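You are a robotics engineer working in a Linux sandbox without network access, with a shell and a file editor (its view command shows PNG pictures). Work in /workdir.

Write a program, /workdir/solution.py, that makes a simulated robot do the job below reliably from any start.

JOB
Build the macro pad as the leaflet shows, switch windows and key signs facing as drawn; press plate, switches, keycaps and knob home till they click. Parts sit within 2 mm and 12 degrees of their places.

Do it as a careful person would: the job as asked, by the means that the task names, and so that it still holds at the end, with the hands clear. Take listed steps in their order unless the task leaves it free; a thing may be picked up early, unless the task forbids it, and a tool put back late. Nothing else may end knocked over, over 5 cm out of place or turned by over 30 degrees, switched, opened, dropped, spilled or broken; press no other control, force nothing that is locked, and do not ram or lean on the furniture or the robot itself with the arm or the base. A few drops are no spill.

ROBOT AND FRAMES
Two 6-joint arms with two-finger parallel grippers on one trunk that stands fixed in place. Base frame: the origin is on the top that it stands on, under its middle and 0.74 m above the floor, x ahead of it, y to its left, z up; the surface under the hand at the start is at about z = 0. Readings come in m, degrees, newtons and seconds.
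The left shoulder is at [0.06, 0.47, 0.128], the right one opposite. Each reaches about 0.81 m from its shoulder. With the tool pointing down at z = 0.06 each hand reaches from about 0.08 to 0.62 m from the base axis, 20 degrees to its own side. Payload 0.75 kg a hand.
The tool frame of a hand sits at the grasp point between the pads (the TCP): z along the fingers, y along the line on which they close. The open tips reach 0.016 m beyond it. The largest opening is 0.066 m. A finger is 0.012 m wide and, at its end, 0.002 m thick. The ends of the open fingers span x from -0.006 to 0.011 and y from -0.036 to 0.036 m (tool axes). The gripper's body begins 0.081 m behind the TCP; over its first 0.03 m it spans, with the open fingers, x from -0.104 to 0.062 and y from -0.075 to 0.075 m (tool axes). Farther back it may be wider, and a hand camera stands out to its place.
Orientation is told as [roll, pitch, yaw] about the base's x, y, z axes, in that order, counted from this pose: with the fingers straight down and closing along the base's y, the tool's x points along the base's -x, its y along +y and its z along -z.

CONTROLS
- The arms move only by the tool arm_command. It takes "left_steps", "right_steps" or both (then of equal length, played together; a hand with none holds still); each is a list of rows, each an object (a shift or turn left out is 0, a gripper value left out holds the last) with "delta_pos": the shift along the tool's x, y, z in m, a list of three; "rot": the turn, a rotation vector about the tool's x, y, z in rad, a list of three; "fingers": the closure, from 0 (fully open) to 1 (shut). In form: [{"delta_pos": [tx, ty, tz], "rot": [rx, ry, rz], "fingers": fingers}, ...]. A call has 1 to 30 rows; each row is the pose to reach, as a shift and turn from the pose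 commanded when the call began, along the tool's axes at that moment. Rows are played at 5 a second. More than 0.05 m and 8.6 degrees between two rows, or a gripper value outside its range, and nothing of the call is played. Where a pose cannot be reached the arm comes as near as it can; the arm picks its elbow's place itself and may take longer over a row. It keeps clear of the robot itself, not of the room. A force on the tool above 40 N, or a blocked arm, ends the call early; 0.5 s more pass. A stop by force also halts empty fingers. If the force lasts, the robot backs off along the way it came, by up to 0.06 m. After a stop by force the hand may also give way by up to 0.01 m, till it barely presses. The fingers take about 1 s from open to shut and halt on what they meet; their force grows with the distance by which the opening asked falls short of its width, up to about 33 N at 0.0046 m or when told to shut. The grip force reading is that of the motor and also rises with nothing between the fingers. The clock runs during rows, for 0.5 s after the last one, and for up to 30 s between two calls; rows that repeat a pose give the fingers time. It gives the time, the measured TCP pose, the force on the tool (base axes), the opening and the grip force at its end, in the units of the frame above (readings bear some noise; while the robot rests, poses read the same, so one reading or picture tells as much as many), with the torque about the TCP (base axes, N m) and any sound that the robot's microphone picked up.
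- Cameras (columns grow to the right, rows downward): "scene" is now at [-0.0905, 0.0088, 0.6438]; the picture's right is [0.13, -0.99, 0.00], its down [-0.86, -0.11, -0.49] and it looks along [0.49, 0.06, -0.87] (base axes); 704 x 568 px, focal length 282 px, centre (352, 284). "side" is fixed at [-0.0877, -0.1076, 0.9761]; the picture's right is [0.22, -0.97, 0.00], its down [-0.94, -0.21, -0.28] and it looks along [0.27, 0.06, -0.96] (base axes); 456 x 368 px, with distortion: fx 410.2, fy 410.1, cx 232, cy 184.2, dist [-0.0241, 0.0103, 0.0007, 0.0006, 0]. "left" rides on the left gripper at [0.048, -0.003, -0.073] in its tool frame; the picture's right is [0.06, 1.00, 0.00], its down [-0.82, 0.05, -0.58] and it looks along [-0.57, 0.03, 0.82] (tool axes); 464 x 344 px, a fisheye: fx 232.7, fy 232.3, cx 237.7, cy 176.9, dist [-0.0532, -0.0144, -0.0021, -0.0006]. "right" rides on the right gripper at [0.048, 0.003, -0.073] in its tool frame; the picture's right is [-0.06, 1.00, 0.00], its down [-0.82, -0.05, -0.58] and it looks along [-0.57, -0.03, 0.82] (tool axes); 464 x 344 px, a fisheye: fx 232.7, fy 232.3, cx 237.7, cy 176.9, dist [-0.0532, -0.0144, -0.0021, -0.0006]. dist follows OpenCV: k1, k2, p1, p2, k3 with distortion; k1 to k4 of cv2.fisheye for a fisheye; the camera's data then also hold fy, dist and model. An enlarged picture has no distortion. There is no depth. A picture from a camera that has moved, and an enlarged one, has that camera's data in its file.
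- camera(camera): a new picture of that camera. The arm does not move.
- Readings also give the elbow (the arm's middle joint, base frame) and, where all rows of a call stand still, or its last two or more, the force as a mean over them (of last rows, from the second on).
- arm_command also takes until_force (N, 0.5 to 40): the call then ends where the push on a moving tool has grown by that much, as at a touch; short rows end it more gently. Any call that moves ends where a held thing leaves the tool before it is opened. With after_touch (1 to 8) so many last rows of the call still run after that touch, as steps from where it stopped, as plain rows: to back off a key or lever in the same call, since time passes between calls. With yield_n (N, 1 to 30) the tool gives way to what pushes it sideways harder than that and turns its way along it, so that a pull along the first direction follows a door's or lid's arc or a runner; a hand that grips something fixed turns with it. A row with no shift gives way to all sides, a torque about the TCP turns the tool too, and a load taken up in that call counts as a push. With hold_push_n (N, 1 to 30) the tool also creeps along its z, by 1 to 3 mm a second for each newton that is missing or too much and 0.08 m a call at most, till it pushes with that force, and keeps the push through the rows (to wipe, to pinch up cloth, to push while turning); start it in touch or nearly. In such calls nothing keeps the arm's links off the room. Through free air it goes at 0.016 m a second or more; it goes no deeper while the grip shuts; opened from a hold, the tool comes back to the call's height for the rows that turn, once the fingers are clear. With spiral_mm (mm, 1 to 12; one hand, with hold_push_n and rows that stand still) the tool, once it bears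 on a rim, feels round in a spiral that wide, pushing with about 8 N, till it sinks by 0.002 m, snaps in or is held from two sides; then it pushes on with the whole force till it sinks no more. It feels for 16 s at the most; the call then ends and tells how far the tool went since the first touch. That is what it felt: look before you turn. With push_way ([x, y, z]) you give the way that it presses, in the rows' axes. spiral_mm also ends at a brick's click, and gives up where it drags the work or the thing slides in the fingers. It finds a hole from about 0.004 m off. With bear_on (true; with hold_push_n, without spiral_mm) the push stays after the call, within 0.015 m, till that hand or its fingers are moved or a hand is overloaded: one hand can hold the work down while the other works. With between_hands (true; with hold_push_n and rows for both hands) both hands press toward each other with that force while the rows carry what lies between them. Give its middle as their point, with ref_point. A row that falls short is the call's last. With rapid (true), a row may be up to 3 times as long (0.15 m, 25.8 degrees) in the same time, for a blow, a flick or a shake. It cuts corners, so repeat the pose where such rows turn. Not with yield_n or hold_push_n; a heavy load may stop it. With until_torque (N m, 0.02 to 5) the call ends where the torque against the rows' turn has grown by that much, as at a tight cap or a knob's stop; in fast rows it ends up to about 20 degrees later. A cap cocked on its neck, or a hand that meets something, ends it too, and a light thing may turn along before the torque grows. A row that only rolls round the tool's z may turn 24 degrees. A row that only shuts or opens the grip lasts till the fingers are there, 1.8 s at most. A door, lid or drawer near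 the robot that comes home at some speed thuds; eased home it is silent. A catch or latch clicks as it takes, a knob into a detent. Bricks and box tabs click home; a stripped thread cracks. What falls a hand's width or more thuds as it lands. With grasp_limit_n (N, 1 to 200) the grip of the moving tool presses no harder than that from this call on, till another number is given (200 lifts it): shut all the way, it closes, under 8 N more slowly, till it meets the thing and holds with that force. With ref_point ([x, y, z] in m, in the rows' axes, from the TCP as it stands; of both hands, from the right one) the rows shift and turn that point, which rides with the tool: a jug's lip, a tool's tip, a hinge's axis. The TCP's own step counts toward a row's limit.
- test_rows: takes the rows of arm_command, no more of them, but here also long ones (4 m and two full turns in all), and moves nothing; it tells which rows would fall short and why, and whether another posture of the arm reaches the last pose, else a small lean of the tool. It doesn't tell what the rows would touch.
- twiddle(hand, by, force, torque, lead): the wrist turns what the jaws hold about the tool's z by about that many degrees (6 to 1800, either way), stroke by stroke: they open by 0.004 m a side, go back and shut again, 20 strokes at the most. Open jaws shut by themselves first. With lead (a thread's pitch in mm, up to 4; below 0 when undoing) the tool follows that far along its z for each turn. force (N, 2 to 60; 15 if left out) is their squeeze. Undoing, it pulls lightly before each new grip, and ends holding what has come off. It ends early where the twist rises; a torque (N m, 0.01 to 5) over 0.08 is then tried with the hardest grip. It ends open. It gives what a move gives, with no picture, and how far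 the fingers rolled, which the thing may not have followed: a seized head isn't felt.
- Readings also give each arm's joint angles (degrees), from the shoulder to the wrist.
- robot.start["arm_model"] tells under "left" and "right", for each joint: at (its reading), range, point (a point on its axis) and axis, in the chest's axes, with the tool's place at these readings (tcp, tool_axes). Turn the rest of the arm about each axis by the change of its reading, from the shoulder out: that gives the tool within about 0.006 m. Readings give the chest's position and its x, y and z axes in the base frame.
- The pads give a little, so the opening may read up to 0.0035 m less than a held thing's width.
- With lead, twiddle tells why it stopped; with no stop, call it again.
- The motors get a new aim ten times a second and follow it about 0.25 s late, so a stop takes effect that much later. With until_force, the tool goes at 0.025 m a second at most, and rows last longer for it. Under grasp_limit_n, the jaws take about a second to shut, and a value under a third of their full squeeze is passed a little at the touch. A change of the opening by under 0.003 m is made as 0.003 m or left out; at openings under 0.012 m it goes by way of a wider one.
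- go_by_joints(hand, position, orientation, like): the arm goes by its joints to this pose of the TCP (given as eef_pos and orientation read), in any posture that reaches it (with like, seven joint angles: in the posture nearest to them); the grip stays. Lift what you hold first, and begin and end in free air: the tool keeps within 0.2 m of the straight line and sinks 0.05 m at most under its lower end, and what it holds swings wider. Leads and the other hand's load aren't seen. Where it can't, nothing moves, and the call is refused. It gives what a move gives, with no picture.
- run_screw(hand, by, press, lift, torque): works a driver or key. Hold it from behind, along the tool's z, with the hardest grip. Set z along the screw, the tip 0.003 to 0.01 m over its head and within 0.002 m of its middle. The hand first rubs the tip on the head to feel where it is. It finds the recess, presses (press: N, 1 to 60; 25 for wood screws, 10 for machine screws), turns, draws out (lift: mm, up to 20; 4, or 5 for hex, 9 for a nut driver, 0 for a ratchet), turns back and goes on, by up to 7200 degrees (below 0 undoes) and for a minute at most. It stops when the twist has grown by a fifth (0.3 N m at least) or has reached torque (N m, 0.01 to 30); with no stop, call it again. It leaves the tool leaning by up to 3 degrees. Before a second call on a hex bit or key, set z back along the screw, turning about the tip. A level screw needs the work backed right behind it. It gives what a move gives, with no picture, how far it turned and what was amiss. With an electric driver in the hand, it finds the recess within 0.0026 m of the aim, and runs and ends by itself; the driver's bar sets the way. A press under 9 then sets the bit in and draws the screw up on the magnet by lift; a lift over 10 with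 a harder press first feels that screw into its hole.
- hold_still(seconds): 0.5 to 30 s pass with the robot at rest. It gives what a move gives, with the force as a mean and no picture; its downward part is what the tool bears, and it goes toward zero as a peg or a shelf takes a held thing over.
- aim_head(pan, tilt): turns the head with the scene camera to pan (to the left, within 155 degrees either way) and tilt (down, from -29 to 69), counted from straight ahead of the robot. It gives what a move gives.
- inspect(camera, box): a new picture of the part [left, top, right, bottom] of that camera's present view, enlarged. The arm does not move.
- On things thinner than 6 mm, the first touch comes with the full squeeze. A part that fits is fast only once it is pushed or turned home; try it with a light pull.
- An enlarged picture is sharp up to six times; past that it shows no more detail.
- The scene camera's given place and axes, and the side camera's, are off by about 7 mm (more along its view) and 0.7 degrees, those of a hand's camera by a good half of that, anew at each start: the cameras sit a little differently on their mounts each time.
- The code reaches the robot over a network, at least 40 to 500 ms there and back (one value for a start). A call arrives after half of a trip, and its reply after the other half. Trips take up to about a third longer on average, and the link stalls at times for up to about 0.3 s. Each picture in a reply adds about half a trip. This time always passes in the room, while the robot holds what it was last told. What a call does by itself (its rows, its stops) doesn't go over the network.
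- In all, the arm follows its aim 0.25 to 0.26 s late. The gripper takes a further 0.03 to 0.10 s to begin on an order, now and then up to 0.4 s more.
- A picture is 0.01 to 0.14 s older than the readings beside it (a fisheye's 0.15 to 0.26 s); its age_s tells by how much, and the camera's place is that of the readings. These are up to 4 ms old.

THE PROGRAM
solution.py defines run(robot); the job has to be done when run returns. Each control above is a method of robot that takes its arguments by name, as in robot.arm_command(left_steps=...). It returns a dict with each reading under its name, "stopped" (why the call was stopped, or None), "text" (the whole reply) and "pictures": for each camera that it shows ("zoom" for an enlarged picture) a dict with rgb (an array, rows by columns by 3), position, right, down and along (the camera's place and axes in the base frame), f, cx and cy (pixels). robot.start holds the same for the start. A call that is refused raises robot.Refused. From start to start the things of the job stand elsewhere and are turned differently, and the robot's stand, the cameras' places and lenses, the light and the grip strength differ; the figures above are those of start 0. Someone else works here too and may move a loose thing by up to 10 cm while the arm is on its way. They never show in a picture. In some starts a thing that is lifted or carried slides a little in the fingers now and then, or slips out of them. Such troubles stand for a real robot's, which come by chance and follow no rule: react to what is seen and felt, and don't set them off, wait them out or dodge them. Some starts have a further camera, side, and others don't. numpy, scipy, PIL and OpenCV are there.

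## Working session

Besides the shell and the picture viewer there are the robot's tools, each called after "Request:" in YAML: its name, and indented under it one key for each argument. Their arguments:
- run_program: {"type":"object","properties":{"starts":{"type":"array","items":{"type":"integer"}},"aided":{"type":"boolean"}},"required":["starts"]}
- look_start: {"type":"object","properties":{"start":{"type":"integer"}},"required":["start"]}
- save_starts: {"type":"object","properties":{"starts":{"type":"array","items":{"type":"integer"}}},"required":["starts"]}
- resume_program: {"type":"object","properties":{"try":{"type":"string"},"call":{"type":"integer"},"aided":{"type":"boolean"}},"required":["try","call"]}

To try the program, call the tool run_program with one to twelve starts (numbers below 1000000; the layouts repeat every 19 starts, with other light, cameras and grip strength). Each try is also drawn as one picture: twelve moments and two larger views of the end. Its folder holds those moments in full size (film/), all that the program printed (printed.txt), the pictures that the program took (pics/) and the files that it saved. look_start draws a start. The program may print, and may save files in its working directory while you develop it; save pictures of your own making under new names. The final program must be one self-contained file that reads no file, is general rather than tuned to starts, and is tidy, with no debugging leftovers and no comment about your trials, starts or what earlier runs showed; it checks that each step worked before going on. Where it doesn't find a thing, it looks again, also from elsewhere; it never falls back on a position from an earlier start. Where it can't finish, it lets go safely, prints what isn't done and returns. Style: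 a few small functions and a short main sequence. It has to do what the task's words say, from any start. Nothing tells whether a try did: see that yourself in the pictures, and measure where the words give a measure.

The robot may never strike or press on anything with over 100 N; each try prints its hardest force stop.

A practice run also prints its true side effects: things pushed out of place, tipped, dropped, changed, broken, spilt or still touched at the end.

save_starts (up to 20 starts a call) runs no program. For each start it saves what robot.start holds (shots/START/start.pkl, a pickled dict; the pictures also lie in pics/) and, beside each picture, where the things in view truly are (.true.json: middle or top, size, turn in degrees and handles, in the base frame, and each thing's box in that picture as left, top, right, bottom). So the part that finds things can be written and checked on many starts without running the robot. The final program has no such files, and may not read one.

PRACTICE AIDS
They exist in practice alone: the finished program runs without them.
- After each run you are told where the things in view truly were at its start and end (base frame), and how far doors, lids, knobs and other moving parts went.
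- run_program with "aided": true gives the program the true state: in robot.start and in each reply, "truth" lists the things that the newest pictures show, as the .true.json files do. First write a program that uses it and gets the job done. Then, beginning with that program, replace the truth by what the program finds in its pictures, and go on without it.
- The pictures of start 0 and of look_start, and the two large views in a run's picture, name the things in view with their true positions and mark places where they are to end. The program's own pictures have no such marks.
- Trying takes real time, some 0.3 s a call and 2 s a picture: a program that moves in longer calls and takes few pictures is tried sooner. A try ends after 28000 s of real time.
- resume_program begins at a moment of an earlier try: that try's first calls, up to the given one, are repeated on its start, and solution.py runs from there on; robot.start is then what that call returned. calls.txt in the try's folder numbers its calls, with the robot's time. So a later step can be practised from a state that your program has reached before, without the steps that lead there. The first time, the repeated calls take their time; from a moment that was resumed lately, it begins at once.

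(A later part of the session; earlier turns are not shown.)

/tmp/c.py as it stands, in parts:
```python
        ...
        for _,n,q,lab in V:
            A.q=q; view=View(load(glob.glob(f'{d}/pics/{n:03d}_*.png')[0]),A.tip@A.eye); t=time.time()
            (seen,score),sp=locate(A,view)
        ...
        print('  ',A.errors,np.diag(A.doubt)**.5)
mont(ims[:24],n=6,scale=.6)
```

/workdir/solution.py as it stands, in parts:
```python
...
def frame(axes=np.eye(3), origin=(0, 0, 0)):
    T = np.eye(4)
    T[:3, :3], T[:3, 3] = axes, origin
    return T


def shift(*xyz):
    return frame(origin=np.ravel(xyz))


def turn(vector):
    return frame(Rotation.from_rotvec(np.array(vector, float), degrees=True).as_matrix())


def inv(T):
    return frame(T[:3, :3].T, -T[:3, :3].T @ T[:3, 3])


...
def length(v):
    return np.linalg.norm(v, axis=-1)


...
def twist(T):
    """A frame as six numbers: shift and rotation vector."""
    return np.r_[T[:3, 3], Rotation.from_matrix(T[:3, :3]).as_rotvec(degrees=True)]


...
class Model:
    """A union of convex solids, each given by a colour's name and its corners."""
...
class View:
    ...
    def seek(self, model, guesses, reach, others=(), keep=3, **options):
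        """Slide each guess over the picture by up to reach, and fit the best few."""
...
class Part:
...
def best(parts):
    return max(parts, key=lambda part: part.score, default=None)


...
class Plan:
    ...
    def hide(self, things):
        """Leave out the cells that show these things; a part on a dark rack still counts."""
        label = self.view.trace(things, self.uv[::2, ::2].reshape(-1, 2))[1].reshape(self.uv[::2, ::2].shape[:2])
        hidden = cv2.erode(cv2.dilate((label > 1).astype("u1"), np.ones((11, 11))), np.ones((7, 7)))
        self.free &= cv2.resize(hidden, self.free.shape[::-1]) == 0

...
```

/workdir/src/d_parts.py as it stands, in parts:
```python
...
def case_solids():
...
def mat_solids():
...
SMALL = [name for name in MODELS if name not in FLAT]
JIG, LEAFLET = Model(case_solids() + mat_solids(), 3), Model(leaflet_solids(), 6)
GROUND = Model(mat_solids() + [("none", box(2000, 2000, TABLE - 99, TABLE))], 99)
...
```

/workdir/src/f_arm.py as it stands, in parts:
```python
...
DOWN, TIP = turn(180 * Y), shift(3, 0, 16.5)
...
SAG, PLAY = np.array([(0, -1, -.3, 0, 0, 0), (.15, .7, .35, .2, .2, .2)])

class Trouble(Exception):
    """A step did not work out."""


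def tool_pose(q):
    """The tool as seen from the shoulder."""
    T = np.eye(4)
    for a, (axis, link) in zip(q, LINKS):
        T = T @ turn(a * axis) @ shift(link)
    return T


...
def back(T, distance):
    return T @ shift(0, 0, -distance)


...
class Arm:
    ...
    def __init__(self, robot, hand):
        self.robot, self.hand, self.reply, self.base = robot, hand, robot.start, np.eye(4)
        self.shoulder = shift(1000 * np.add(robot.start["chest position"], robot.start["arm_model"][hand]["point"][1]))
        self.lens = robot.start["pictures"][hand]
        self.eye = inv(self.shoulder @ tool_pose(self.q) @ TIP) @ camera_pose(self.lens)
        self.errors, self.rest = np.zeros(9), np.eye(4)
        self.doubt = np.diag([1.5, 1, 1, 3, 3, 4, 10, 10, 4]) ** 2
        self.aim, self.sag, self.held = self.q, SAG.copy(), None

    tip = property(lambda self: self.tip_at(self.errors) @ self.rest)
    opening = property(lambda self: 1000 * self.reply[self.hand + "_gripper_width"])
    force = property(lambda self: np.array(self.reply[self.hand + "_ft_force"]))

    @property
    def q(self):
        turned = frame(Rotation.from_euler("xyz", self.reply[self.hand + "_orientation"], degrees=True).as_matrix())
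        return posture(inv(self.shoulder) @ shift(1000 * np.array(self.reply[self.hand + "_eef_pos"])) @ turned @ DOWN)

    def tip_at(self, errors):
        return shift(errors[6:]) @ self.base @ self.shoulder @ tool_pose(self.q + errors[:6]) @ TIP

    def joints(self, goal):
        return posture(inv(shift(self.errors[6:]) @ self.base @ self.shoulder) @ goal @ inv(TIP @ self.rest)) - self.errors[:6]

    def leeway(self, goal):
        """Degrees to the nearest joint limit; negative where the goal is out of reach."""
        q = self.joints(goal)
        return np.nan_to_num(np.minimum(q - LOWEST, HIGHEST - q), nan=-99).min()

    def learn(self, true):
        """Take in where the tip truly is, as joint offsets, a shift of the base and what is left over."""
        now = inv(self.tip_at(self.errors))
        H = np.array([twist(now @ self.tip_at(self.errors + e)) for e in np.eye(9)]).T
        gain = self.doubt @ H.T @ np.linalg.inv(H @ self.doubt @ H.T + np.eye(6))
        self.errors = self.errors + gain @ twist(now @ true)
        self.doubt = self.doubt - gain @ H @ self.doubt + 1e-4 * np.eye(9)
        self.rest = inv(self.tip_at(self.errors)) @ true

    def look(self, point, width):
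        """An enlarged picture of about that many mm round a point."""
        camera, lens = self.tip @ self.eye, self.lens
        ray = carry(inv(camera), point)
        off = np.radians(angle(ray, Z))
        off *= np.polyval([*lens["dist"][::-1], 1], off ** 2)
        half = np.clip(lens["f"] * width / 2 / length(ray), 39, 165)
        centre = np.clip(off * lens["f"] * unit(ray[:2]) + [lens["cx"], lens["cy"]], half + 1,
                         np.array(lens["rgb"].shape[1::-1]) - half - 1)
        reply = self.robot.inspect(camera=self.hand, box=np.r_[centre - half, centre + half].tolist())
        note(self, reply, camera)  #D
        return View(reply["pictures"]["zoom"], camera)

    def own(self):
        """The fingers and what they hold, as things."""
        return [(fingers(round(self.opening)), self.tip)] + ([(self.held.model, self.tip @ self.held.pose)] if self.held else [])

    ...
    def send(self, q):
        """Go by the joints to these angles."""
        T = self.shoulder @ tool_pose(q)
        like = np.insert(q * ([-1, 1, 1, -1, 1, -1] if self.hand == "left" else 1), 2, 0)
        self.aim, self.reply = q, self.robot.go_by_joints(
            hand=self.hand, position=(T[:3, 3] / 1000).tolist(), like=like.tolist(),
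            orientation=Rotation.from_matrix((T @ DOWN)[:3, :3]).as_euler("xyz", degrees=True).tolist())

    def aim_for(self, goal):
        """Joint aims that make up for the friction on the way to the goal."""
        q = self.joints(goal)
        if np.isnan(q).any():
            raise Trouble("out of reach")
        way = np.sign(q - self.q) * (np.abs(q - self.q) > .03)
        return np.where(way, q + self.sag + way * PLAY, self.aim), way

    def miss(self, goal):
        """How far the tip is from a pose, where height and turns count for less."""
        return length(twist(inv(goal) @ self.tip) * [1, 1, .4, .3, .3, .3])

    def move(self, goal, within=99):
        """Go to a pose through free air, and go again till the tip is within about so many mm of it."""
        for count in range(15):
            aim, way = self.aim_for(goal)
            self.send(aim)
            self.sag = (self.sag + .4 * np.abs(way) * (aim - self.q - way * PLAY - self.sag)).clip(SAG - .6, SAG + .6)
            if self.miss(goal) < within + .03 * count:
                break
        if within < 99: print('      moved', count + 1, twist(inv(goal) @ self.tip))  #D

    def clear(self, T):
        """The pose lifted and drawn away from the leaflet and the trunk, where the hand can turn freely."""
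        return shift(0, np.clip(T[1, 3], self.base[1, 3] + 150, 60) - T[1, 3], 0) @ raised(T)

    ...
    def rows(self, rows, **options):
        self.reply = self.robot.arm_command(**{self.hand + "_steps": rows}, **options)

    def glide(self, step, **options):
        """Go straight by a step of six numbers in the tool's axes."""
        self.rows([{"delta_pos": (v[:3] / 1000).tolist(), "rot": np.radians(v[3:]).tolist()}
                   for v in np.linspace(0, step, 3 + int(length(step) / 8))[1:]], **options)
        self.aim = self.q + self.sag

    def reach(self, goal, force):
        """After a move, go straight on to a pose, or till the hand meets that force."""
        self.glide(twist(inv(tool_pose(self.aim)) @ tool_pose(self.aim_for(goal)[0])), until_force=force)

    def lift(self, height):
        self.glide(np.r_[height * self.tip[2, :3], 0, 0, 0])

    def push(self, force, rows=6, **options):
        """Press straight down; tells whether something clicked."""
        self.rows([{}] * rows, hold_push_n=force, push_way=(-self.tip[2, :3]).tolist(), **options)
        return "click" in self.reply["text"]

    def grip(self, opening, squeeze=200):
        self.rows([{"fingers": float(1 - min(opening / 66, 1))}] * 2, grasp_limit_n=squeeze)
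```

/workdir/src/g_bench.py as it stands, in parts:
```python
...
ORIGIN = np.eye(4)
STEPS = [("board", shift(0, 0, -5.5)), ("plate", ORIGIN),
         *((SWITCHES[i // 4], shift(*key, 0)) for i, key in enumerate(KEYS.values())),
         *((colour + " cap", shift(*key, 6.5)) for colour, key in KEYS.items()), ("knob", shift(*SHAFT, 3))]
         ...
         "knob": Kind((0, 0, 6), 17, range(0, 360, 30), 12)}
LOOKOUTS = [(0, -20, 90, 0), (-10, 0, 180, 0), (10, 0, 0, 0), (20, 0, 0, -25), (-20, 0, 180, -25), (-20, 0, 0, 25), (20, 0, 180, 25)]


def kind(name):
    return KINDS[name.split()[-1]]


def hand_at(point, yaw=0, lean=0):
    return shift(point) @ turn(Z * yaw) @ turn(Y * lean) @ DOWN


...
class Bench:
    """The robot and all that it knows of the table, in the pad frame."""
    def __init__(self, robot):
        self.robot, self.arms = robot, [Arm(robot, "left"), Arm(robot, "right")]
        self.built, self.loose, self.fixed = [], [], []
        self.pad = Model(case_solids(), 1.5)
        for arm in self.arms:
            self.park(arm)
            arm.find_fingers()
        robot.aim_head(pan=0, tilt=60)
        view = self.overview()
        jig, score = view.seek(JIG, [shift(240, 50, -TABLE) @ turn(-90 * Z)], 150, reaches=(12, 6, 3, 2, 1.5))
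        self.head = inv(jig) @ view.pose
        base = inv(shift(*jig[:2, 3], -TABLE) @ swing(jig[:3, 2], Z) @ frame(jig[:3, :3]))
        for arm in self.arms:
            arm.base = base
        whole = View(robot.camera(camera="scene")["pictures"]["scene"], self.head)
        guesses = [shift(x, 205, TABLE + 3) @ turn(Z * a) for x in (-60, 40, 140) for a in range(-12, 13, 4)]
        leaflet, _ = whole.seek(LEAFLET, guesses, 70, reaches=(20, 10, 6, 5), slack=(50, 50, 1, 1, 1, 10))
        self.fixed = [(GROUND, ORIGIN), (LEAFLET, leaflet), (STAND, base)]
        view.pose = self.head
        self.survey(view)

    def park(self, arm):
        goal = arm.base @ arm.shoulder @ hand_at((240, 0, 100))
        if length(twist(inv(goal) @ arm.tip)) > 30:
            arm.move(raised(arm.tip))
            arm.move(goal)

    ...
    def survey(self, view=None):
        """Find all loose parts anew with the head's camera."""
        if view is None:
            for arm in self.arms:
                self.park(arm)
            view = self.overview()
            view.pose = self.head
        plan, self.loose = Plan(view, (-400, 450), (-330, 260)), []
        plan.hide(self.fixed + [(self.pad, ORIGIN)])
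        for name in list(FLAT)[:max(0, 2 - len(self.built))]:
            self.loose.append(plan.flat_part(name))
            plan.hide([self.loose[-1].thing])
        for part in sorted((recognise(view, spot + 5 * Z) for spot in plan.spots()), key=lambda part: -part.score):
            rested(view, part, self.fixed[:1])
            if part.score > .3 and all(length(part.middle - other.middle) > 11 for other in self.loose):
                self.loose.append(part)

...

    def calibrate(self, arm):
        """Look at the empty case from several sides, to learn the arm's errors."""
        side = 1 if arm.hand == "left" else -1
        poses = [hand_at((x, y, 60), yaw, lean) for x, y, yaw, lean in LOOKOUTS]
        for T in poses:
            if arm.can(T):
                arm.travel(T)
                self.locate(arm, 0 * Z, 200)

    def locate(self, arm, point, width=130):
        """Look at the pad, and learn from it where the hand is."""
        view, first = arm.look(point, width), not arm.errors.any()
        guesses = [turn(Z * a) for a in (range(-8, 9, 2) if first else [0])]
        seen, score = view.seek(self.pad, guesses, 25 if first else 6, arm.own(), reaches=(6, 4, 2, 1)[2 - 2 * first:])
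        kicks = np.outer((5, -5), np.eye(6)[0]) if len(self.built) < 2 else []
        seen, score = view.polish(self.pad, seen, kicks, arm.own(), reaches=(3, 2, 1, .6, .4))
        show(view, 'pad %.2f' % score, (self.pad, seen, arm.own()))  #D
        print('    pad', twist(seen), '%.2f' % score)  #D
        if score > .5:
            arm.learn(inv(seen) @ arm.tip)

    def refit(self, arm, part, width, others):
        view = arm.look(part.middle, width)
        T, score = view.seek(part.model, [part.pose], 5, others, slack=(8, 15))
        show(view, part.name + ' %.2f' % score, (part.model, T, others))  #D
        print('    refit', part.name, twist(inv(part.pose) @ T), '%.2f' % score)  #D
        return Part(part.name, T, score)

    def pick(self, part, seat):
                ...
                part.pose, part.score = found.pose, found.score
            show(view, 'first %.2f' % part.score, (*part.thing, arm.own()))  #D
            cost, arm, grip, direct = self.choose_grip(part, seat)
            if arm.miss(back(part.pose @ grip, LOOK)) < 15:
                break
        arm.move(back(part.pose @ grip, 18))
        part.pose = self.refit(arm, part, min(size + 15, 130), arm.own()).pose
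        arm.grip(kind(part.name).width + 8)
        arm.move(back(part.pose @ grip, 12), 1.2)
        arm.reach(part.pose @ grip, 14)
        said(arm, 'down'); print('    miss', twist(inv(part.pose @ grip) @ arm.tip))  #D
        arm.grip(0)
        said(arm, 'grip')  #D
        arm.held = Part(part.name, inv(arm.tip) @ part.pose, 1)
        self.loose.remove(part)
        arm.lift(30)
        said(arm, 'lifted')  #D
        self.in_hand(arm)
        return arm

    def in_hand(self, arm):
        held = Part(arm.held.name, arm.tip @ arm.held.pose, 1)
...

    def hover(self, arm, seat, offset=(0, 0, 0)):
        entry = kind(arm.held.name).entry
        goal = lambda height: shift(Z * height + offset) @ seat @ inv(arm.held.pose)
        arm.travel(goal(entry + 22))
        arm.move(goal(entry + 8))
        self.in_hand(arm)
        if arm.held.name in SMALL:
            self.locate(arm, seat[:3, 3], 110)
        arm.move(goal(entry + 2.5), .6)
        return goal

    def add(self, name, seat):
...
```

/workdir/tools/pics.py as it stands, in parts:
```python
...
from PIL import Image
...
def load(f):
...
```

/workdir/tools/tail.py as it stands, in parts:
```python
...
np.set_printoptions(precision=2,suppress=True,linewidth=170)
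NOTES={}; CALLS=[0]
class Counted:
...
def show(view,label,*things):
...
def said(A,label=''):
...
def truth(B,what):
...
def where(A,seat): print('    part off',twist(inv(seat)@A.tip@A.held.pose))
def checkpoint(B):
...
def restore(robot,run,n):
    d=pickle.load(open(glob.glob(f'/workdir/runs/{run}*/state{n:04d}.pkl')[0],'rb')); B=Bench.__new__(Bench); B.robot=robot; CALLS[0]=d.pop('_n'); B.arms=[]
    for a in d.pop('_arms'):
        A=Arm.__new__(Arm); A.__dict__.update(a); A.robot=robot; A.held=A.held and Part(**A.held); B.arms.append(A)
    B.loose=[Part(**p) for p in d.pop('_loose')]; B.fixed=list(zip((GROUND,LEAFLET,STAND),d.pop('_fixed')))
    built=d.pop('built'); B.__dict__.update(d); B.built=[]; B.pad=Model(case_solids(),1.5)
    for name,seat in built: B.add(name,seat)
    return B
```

```bash
cd /workdir; cat >> tools/dev.py <<'EOF'
@lru_cache(None)
def _shots(d):
    calls=[int(l.split()[0]) for l in open(d+'/calls.txt') if l.split()[3] in('inspect','camera')]
    fs=sorted((f for f in glob.glob(d+'/pics/*.png') if not f.split('/')[-1].startswith('000_')),key=lambda f:int(f.split('/')[-1].split('_')[0]))
    return dict(zip(calls[::-1],fs[::-1]))
def shot(d,n): return load(_shots(d)[n])
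EOF
sed -i "s|load(glob.glob(f'{d}/pics/{n:03d}_\*.png')\[0\])|shot(d,n)|" /tmp/c.py; OMP_NUM_THREADS=1 python3 /tmp/c.py 0 2
```

```text
runs/019_start19 left
   (25, 0, 80, 0, 25) [-13.2   -0.58  -4.04  -1.35  -0.09  -0.78] 0.77 chi 2 sp 28 t 0.9
   (25, 0, 80, 55, 25) [-0.76  5.11  1.92  1.24 -2.87  1.31] 0.77 chi 34 sp 4 t 0.9
   (25, 0, 80, -55, 25) [-0.41 -1.49 -0.41 -0.53 -2.08 -0.22] 0.79 chi 17 sp 1 t 0.9
   (40, 0, 75, 0, 0) [ 1.46 -0.7   0.18 -0.05  0.84 -0.37] 0.76 chi 8 sp 1 t 0.9
   (20, 0, 75, 180, 0) [-0.65  1.18  0.   -1.6   1.2  -0.18] 0.77 chi 9 sp 1 t 0.9
   (60, 0, 75, 180, -15) [-0.3   0.33  1.03 -1.83 -0.38  0.12] 0.66 chi 4 sp 1 t 1.0
   (20, 20, 75, 90, 0) [ 1.69  1.   -0.51  2.04  0.32 -0.15] 0.81 chi 8 sp 1 t 1.0
   (20, -20, 75, -90, 0) [-1.99 -0.8   0.65 -2.04 -0.57 -0.29] 0.78 chi 12 sp 1 t 1.0
   (20, 0, 45, 0, 0) [-5.52 -0.47 -2.54 -0.83 -2.66  0.56] 0.71 chi 96 sp 1 t 1.0
   (0, 0, 45, 180, 0) [ 3.94  1.5   2.34 -3.8  -1.37  0.37] 0.73 chi 51 sp 1 t 1.0
   [-0.36  1.56 -0.06  1.12 -2.01 -1.   10.65 -5.77 14.56] [0.42 0.32 0.4  0.22 0.28 0.45 1.79 3.76 2.08]
runs/019_start19 right
   (25, 0, 80, 0, 25) [-15.97  -1.31   7.12   2.08   2.83   0.22] 0.74 chi 2 sp 28 t 1.0
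   (25, 0, 80, 55, 25) [-2.31 -2.17  2.33 -2.24 -1.34  0.57] 0.75 chi 15 sp 3 t 1.0
   (25, 0, 80, -55, 25) [ 1.62  1.37 -2.31 -0.07 -1.67  0.23] 0.70 chi 9 sp 2 t 1.1
   (40, 0, 75, 0, 0) [-0.74  0.66 -0.11 -1.16 -1.02  1.05] 0.67 chi 14 sp 1 t 1.1
   (20, 0, 75, 180, 0) [ 1.64 -3.34 -2.15 -1.56  1.96 -0.71] 0.76 chi 41 sp 1 t 1.1
   (60, 0, 75, 180, -15) [ 0.09 -1.02 -1.94  0.52  1.36 -0.44] 0.77 chi 13 sp 1 t 1.1
   (20, 20, 75, 90, 0) [-1.7   0.79  2.2  -1.87 -0.98 -0.49] 0.73 chi 16 sp 1 t 1.1
   (20, -20, 75, -90, 0) [ 1.16 -0.06  0.16  3.19 -0.17  0.32] 0.74 chi 10 sp 1 t 1.1
   (20, 0, 45, 0, 0) [-1.19  2.44  0.36 -2.22 -3.18  1.44] 0.59 chi 69 sp 1 t 1.1
   (0, 0, 45, 180, 0) [-3.16 -1.87 -5.98 -5.81  0.65 -0.68] 0.67 chi 84 sp 1 t 1.0
   [ -1.34  -0.19  -0.67  -2.34   1.81   0.62   6.79 -12.76  -4.06] [0.41 0.33 0.38 0.23 0.27 0.43 1.73 3.67 2.07]
runs/019_start20 left
   (25, 0, 80, 0, 25) [-15.89  14.52  -1.34  -1.64  -3.51   1.13] 0.75 chi 12 sp 22 t 1.0
   (25, 0, 80, 55, 25) [ 2.21  9.24  2.9   0.35 -2.49  1.48] 0.72 chi 38 sp 4 t 0.9
   (25, 0, 80, -55, 25) [-0.33 -0.95 -0.38 -0.98 -1.57 -0.33] 0.76 chi 10 sp 2 t 1.0
   (40, 0, 75, 0, 0) [-0.57  0.78  2.47 -0.84 -1.47  0.14] 0.72 chi 15 sp 1 t 1.0
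   (20, 0, 75, 180, 0) [ 2.27  1.35 -0.52  0.39  0.64 -0.17] 0.73 chi 13 sp 1 t 1.0
   (60, 0, 75, 180, -15) [ 1.68 -1.54  0.46 -1.4   0.05 -0.18] 0.63 chi 11 sp 1 t 1.0
   (20, 20, 75, 90, 0) [ 0.06  0.37 -0.38  3.11  1.42  0.09] 0.74 chi 14 sp 1 t 0.9
   (20, -20, 75, -90, 0) [-2.02  1.23  0.57 -2.7   0.71 -0.21] 0.76 chi 14 sp 1 t 1.0
   (20, 0, 45, 0, 0) [ 0.09  0.03 -0.19 -2.    1.09 -0.09] 0.58 chi 7 sp 1 t 1.0
   (0, 0, 45, 180, 0) [ 0.82  0.45  2.22 -3.57 -1.54  0.33] 0.66 chi 24 sp 1 t 1.0
   [ -0.5    1.8   -0.04   1.97  -0.17  -0.13  18.73 -17.95  15.75] [0.41 0.33 0.41 0.21 0.29 0.44 1.99 3.38 2.05]
runs/019_start20 right
   (25, 0, 80, 0, 25) [-2.82 14.73 -1.33 -3.44 -2.08  0.58] 0.83 chi 9 sp 30 t 0.9
   (25, 0, 80, 55, 25) [-0.83  1.54  0.05 -1.99 -1.98 -0.06] 0.82 chi 13 sp 2 t 0.9
   (25, 0, 80, -55, 25) [-2.08 -4.13  0.83 -2.73 -1.18  0.47] 0.80 chi 25 sp 2 t 0.9
   (40, 0, 75, 0, 0) [ 0.65 -0.64 -0.41 -2.51 -1.26 -0.03] 0.78 chi 10 sp 1 t 0.9
   (20, 0, 75, 180, 0) [-0.49  1.27 -0.36 -1.79  1.95  0.01] 0.79 chi 18 sp 1 t 1.0
   (60, 0, 75, 180, -15) [-1.02  0.81 -0.62 -0.28  1.91 -0.14] 0.79 chi 14 sp 1 t 1.0
   (20, 20, 75, 90, 0) [ 2.18  0.18  0.25 -0.72 -0.03  0.02] 0.85 chi 7 sp 1 t 1.1
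   (20, -20, 75, -90, 0) [-0.36 -1.82 -0.81 -0.47  1.47  0.06] 0.80 chi 13 sp 1 t 1.0
   (20, 0, 45, 0, 0) [ 0.28  0.28 -0.52 -1.81 -1.07  0.34] 0.72 chi 7 sp 1 t 1.1
   (0, 0, 45, 180, 0) [-1.54  0.76  1.98 -3.96 -0.36 -0.41] 0.73 chi 22 sp 1 t 1.1
   [  0.38  -0.84   0.29  -0.84  -2.32   0.42  12.69 -22.34  -9.77] [0.41 0.3  0.31 0.23 0.26 0.44 1.75 3.94 2.32]
```

View /tmp/a.png

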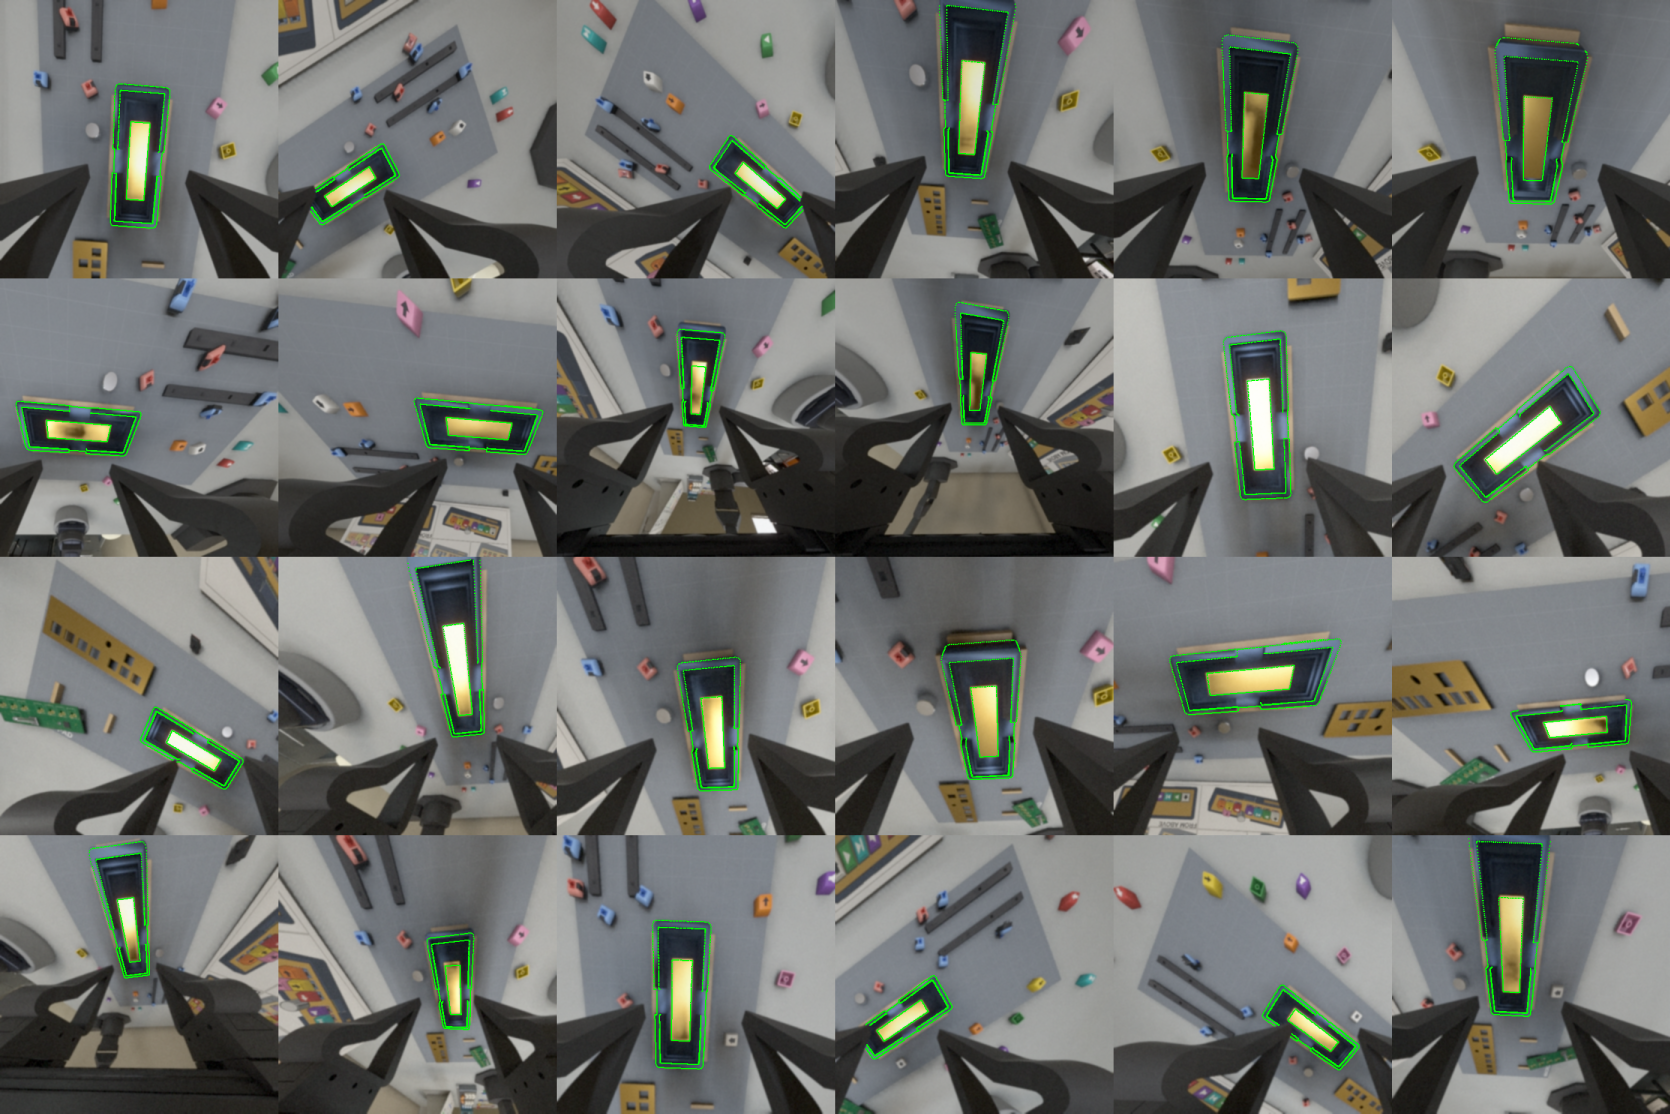

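```bash
cd /workdir; sed -i 's/^PAD=.*/PAD=Model(case_solids()+mat_solids(),2)/; s/mont(ims\[:24\],n=6,scale=.6)/mont([cv2.resize(ims[i],None,fx=1.6,fy=1.6) for i in (0,1,6,10,12,17)],n=3,scale=.8)/' /tmp/c.py; OMP_NUM_THREADS=1 python3 /tmp/c.py 0 1
```

```text
runs/019_start19 left
   (25, 0, 80, 0, 25) [-12.52  -0.58  -3.83  -1.98   1.    -1.06] 0.77 chi 2 sp 28 t 1.3
   (25, 0, 80, 55, 25) [ 1.39  1.2   1.44  0.13 -0.74  0.05] 0.80 chi 2 sp 4 t 1.6
   (25, 0, 80, -55, 25) [-0.48 -1.41  0.11 -0.98 -0.43 -0.59] 0.81 chi 5 sp 1 t 1.6
   (40, 0, 75, 0, 0) [ 0.04 -0.6   0.38 -1.06  0.01  0.16] 0.78 chi 2 sp 1 t 1.3
   (20, 0, 75, 180, 0) [-1.05  0.84  0.08 -0.7   0.55 -0.02] 0.80 chi 4 sp 1 t 1.6
   (60, 0, 75, 180, -15) [-0.49  0.63 -0.66 -0.45  0.27  0.14] 0.75 chi 2 sp 1 t 1.6
   (20, 20, 75, 90, 0) [ 1.67  0.16 -0.12 -0.1  -0.56 -0.15] 0.79 chi 4 sp 1 t 1.4
   (20, -20, 75, -90, 0) [-0.9  -0.36  0.79 -1.34  0.23 -0.01] 0.77 chi 3 sp 1 t 1.4
   (20, 0, 45, 0, 0) [-0.43 -0.17 -0.19 -1.21 -0.24  0.15] 0.73 chi 2 sp 1 t 1.4
   (0, 0, 45, 180, 0) [ 0.18  0.67 -0.37 -0.75  0.49  0.06] 0.76 chi 2 sp 1 t 1.6
   [-0.23  0.06  0.12  0.58 -2.25 -1.23  5.7  -5.41  2.5 ] [0.41 0.33 0.4  0.22 0.27 0.44 1.76 3.73 2.06]
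runs/019_start19 right
   (25, 0, 80, 0, 25) [-15.79  -1.5    6.95   0.69   3.31  -0.09] 0.78 chi 2 sp 28 t 1.3
   (25, 0, 80, 55, 25) [ 0.42 -1.42  0.13 -0.89  0.47  0.04] 0.74 chi 3 sp 3 t 1.5
   (25, 0, 80, -55, 25) [ 1.32  3.95 -1.79  0.59 -0.37 -0.16] 0.72 chi 9 sp 2 t 1.6
   (40, 0, 75, 0, 0) [-0.12  0.42  0.97  0.56  0.24  0.59] 0.73 chi 4 sp 1 t 1.5
   (20, 0, 75, 180, 0) [ 0.17 -1.58  0.43 -0.87 -0.32 -0.16] 0.77 chi 5 sp 1 t 1.4
   (60, 0, 75, 180, -15) [ 0.08 -1.27 -1.35 -0.18 -0.08  0.12] 0.74 chi 3 sp 1 t 1.4
   (20, 20, 75, 90, 0) [-0.68  1.02  0.98 -0.21  0.73 -0.38] 0.75 chi 5 sp 1 t 1.4
   (20, -20, 75, -90, 0) [ 0.71 -0.5  -0.17  0.32 -0.15  0.09] 0.68 chi 1 sp 1 t 1.5
   (20, 0, 45, 0, 0) [-0.3   0.53 -1.79  0.67  0.33  0.02] 0.69 chi 5 sp 1 t 1.6
   (0, 0, 45, 180, 0) [-0.34 -0.02 -1.98 -0.91 -0.07  0.1 ] 0.70 chi 5 sp 1 t 1.7
   [-0.1   0.71 -0.01 -2.14  1.64  1.38  3.51  0.48  7.23] [0.41 0.32 0.38 0.23 0.28 0.43 1.74 3.64 2.08]
```

View /tmp/a.png

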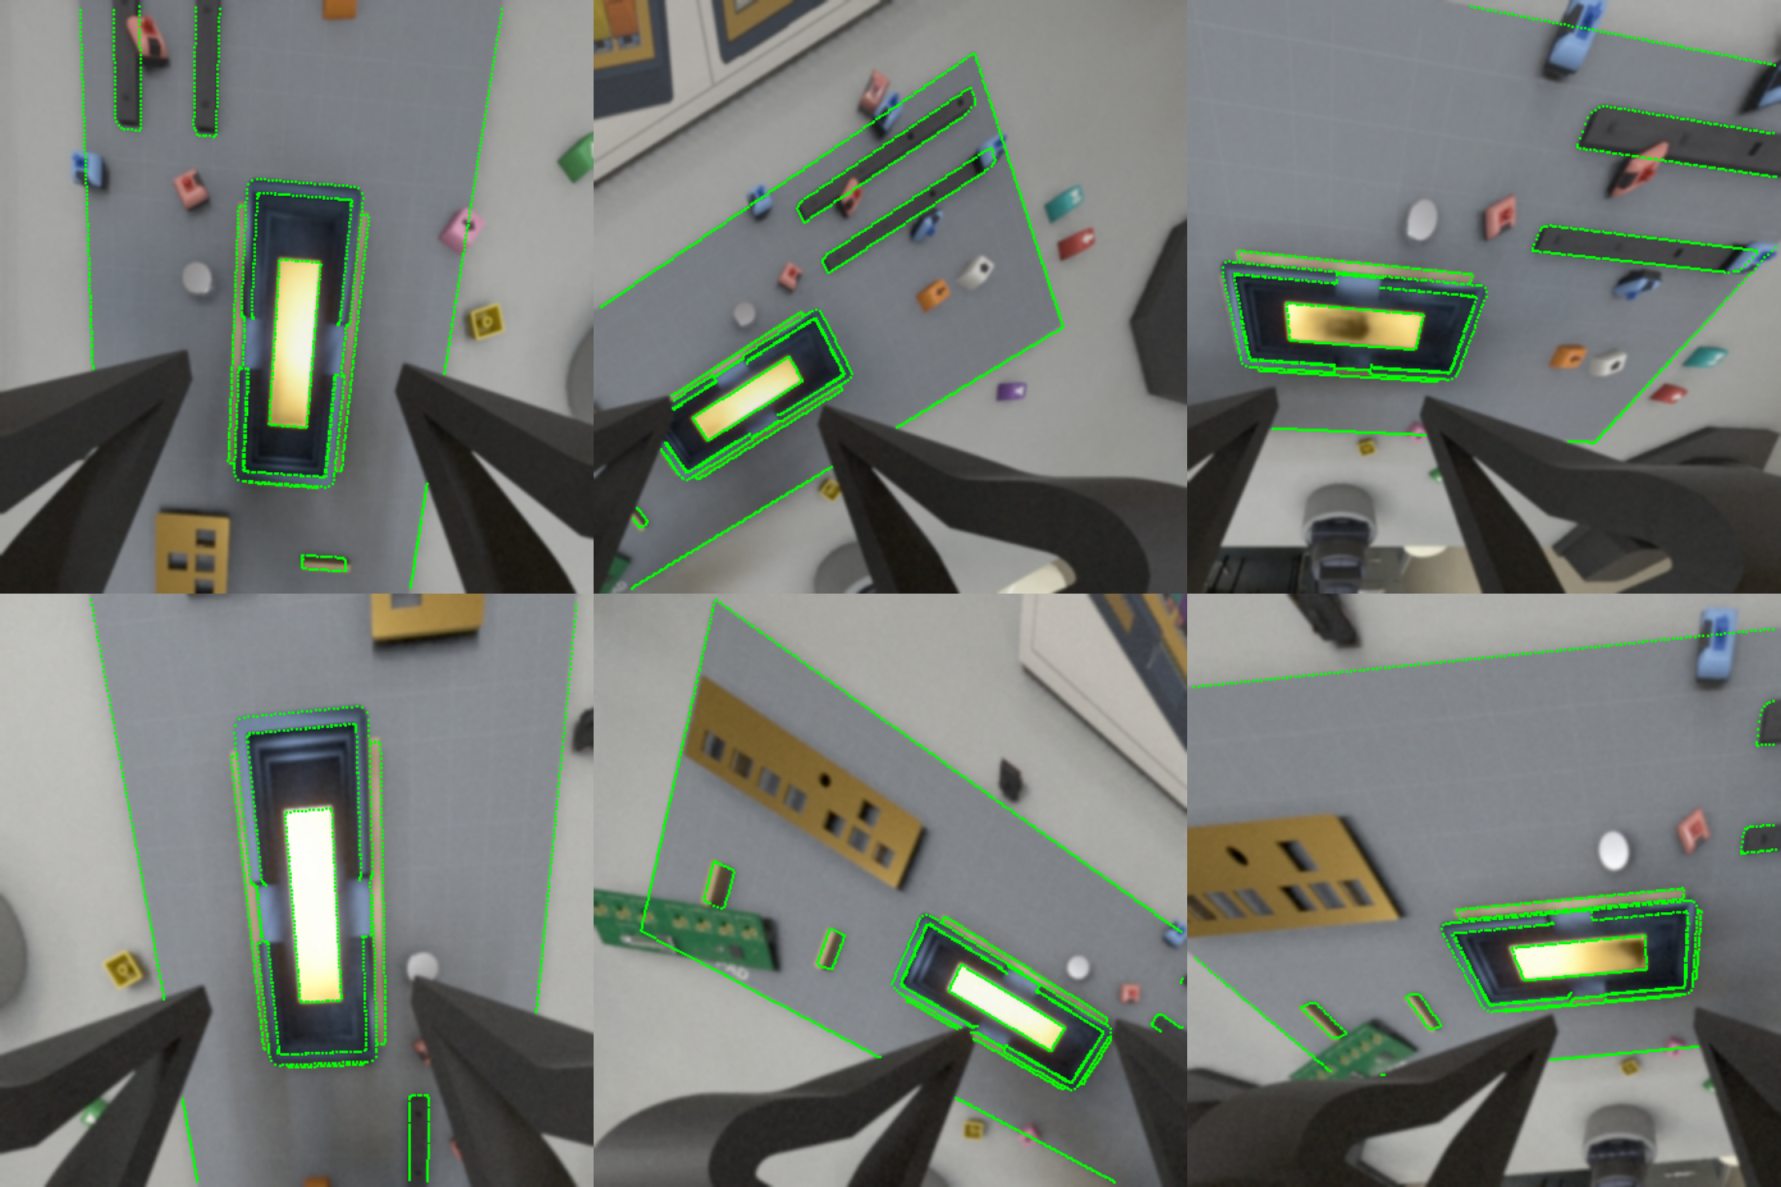

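```bash
cd /workdir; python3 - <<'EOF'
s=open('src/f_arm.py').read()
s=s.replace("self.errors, self.rest = np.zeros(9), np.eye(4)\n        self.doubt = np.diag([1.5, 1, 1, 3, 3, 4, 10, 10, 4]) ** 2","self.errors, self.doubt = np.zeros(9), np.diag([1.5, 1, 1, 3, 3, 4, 10, 10, 4]) ** 2")
s=s.replace("self.tip_at(self.errors) @ self.rest)","self.tip_at(self.errors))").replace("inv(TIP @ self.rest)","inv(TIP)")
a=s.index('    def learn('); b=s.index('    def look(')
s=s[:a]+'''    def learn(self, seen, point):
        """Take in the pose at which the pad appears, as joint offsets and a shift of the base."""
        def near(T):
            return twist(shift(-point) @ T @ shift(point))
        H = np.array([near(self.tip_at(self.errors + e) @ inv(self.tip)) for e in np.eye(9)]).T
        self.doubt = self.doubt + DRIFT
        gain = self.doubt @ H.T @ np.linalg.inv(H @ self.doubt @ H.T + NOISE)
        self.errors, self.doubt = self.errors + gain @ near(inv(seen)), self.doubt - gain @ H @ self.doubt

'''+s[b:]
s=s.replace('''

class Trouble''','''DRIFT, NOISE = np.diag([0, 0, 0, .05, .05, .2, .8, .8, .6]) ** 2, np.diag([.2, .2, .5, .8, .5, .2]) ** 2


class Trouble''')
a=s.index('    def move('); b=s.index('    def clear(')
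s=s[:a]+'''    def move(self, goal):
        """Go to a pose through free air."""
        aim, way = self.aim_for(goal)
        self.send(aim)
        self.sag = (self.sag + .4 * np.abs(way) * (aim - self.q - way * PLAY - self.sag)).clip(SAG - .6, SAG + .6)

    def settle(self, goal, within):
        """Come down to a pose, again and again till the tip is within about so many mm of it."""
        for count in range(12):
            self.move(back(goal, 4))
            self.move(goal)
            if self.miss(goal) < within + .04 * count:
                break
        print('      settled', count + 1, twist(inv(goal) @ self.tip))  #D

'''+s[b:]
a=s.index('    def glide('); b=s.index('    def grip(')
s=s[:a]+'''    def reach(self, goal, force):
        """Go straight on to a pose, or till the hand meets that force."""
        aim, _ = self.aim_for(goal)
        step = twist(inv(tool_pose(self.aim)) @ tool_pose(aim))
        self.rows([{"delta_pos": (v[:3] / 1000).tolist(), "rot": np.radians(v[3:]).tolist()}
                   for v in np.linspace(0, step, 3 + int(length(step) / 6))[1:]], until_force=force)
        self.aim = self.q + self.sag if self.reply["stopped"] else aim

    def push(self, force, rows=10, **options):
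        """Press straight down; tells whether something clicked."""
        self.rows([{}] * rows, hold_push_n=force, push_way=(-self.tip[2, :3]).tolist(), **options)
        self.aim = self.q + self.sag
        return "click" in self.reply["text"]

'''+s[b:]
open('src/f_arm.py','w').write(s)

s=open('src/g_bench.py').read()
a=s.index('    def calibrate('); b=s.index('    def refit(')
s=s[:a]+'''    def calibrate(self, arm):
        """Look at the empty case from several sides, to learn the arm's errors."""
        dice = np.random.default_rng(0)
        for yaw, lean in ((0, 25), (55, 25), (-55, 25), (0, 0), (90, 0), (180, 0)):
            T = turn(Z * 180 * (arm.hand == "left")) @ hand_at((25, 0, 80), yaw, lean)
            if arm.leeway(T) > 0:
                arm.move(T)
                guesses = [arm.tip @ inv(arm.tip_at(e)) for e in dice.multivariate_normal(arm.errors, arm.doubt, 30)]
                view, spread = arm.look(0 * Z, 200), np.mean([length(T[:3, 3]) for T in guesses])
                guesses = [shift(view.pose[:3, 2] * (T[:3, 3] @ view.pose[:3, 2])) @ frame(T[:3, :3]) for T in guesses]
                seen, score = view.seek(JIG, guesses, 8 + 1.3 * spread, arm.own(), 6, reaches=(5, 4, 3, 2, 1, .6))
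                show(view, 'jig %.2f' % score, (JIG, seen, arm.own()))  #D
                print('    jig', twist(seen), '%.2f' % score)  #D
                if score > .55:
                    arm.learn(seen, 0 * Z)
        self.park(arm)

    def locate(self, arm, point, width=130):
        """Look at the pad, and learn from it where the hand is."""
        view = arm.look(point, width)
        seen, score = view.seek(self.pad, [ORIGIN], 4, arm.own(), reaches=(1.5, 1, .6, .4), slack=(1, 1, .5, .05, .05, .5))
        show(view, 'pad %.2f' % score, (self.pad, seen, arm.own()))  #D
        print('    pad', twist(seen), '%.2f' % score)  #D
        if score > .4:
            arm.learn(seen, point)

'''+s[b:]
s=s.replace("self.pad = Model(case_solids(), 1.5)","self.pad = JIG")
s=s.replace("LOOKOUTS = [(0, -20, 90, 0), (-10, 0, 180, 0), (10, 0, 0, 0), (20, 0, 0, -25), (-20, 0, 180, -25), (-20, 0, 0, 25), (20, 0, 180, 25)]\n","")
s=s.replace("arm.move(back(part.pose @ grip, 12), 1.2)","arm.settle(back(part.pose @ grip, 10), 1)").replace("arm.lift(30)","arm.move(shift(30 * Z) @ arm.tip)")
s=s.replace('''        if arm.held.name in SMALL:
            self.locate(arm, seat[:3, 3], 110)
        arm.move(goal(entry + 2.5), .6)''','''        self.locate(arm, seat[:3, 3], 110 if arm.held.name in SMALL else 160)
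        arm.settle(goal(entry + 2), .5)''')
s=s.replace("plan.hide(self.fixed + [(self.pad, ORIGIN)])","plan.hide(self.fixed + [(self.pad, ORIGIN)])")
open('src/g_bench.py','w').write(s)
s=open('src/d_parts.py').read()
s=s.replace("mat_solids(), 3)","mat_solids(), 2)")
open('src/d_parts.py','w').write(s)
s=open('tools/tail.py').read()
s=s.replace("B.pad=Model(case_solids(),1.5)","B.pad=JIG")
s=s.replace("NOTES={};","""import builtins
def print(*a,**k):
    with open('log.txt','a') as f: builtins.print(*a,file=f)
    if a and isinstance(a[0],str) and a[0].startswith(('Not done','Done')): builtins.print(*a)
NOTES={};""")
open('tools/tail.py','w').write(s)
EOF
cat > /tmp/e.py <<'EOF'
def run(robot):
    B=Bench(Counted(robot)); L=B.arms[0]
    for A in B.arms: B.calibrate(A); print(A.errors)
    checkpoint(B)
    for name,seat in STEPS[:2]:
        A=B.pick(best(p for p in B.loose if p.name==name),seat); checkpoint(B)
        goal=B.hover(A,seat); where(A,seat); said(A); checkpoint(B)
        A.reach(goal(5 if name=='plate' else -1),4); where(A,seat); said(A,'reach')
        B.in_hand(A); where(A,seat)
        if name=='plate':
            if A.reply['stopped']: return
            B.locate(A,0*Z,160); A.settle(goal(4),.5)
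            A.reach(goal(-1),4); where(A,seat); said(A,'reach')
            B.in_hand(A); where(A,seat)
        checkpoint(B)
        A.push(8,spiral_mm=2); where(A,seat); said(A,'spiral')
        B.in_hand(A); where(A,seat)
        A.grip(kind(name).width+4); said(A,'open'); A.held=None; A.move(shift(45*Z)@A.tip); A.grip(66); truth(B,name)
        B.locate(A,0*Z,180) if name=='x' else 0
        B.refit(A,Part(name,seat,1),180,A.own()+[(B.pad,ORIGIN)])
        B.add(name,seat); B.locate(A,0*Z,180); checkpoint(B)
EOF
cat src/*.py tools/tail.py /tmp/e.py > solution.py
```

```text
(no output)
```

Request:
run_program:
  starts: [1]
  aided: true

```text
start 1: the program ran to its end; ended at 222 s after 147 calls; force stops 0; side effects: none; picture: runs/020_start1/film.png
truly, at the start (base frame, m): green circuit board middle [0.178, 0.251, 0.02], turned -161.0 degrees; brass switch plate middle [0.35, 0.245, 0.018], turned -90.0 degrees; red pad switch middle [0.361, 0.052, 0.019], turned -53.0 degrees; red pad switch middle [0.434, 0.133, 0.009], turned -47.0 degrees; red pad switch middle [0.41, -0.068, 0.019], turned -98.0 degrees; red pad switch middle [0.405, -0.308, 0.008], turned 7.0 degrees; blue pad switch middle [0.41, -0.105, 0.019], turned 162.0 degrees; blue pad switch middle [0.334, -0.063, 0.019], turned 62.0 degrees; blue pad switch middle [0.378, -0.043, 0.019], turned 152.0 degrees; blue pad switch middle [0.321, -0.172, 0.017], turned -10.0 degrees; white pad keycap middle [0.222, 0.097, 0.016], turned -90.0 degrees; green pad keycap middle [0.17, -0.143, 0.006], turned -78.0 degrees; teal pad keycap middle [0.162, -0.286, 0.006], turned -145.0 degrees; purple pad keycap middle [0.122, -0.094, 0.006], turned -178.0 degrees; red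 pad keycap middle [0.301, -0.298, 0.006], turned -131.0 degrees; yellow pad keycap middle [0.21, -0.19, 0.016], turned -159.0 degrees
truly, at the end (base frame, m): green circuit board middle [0.29, 0.049, 0.033], turned -90.0 degrees; brass switch plate middle [0.29, 0.049, 0.029], turned -90.0 degrees; red pad switch middle [0.361, 0.052, 0.019], turned -53.0 degrees; red pad switch middle [0.434, 0.133, 0.009], turned -47.0 degrees; red pad switch middle [0.41, -0.068, 0.019], turned -98.0 degrees; red pad switch middle [0.405, -0.308, 0.008], turned 7.0 degrees; blue pad switch middle [0.41, -0.105, 0.019], turned 162.0 degrees; blue pad switch middle [0.334, -0.063, 0.019], turned 62.0 degrees; blue pad switch middle [0.378, -0.043, 0.019], turned 152.0 degrees; blue pad switch middle [0.321, -0.172, 0.017], turned -10.0 degrees; white pad keycap middle [0.222, 0.097, 0.016], turned -90.0 degrees; green pad keycap middle [0.17, -0.143, 0.006], turned -78.0 degrees; teal pad keycap middle [0.162, -0.286, 0.006], turned -145.0 degrees; purple pad keycap middle [0.122, -0.094, 0.006], turned -178.0 degrees; red pad keycap middle [0.301, -0.298, 0.006], turned -131.0 degrees; yellow pad keycap middle [0.21, -0.19, 0.016], turned -159.0 degrees
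```

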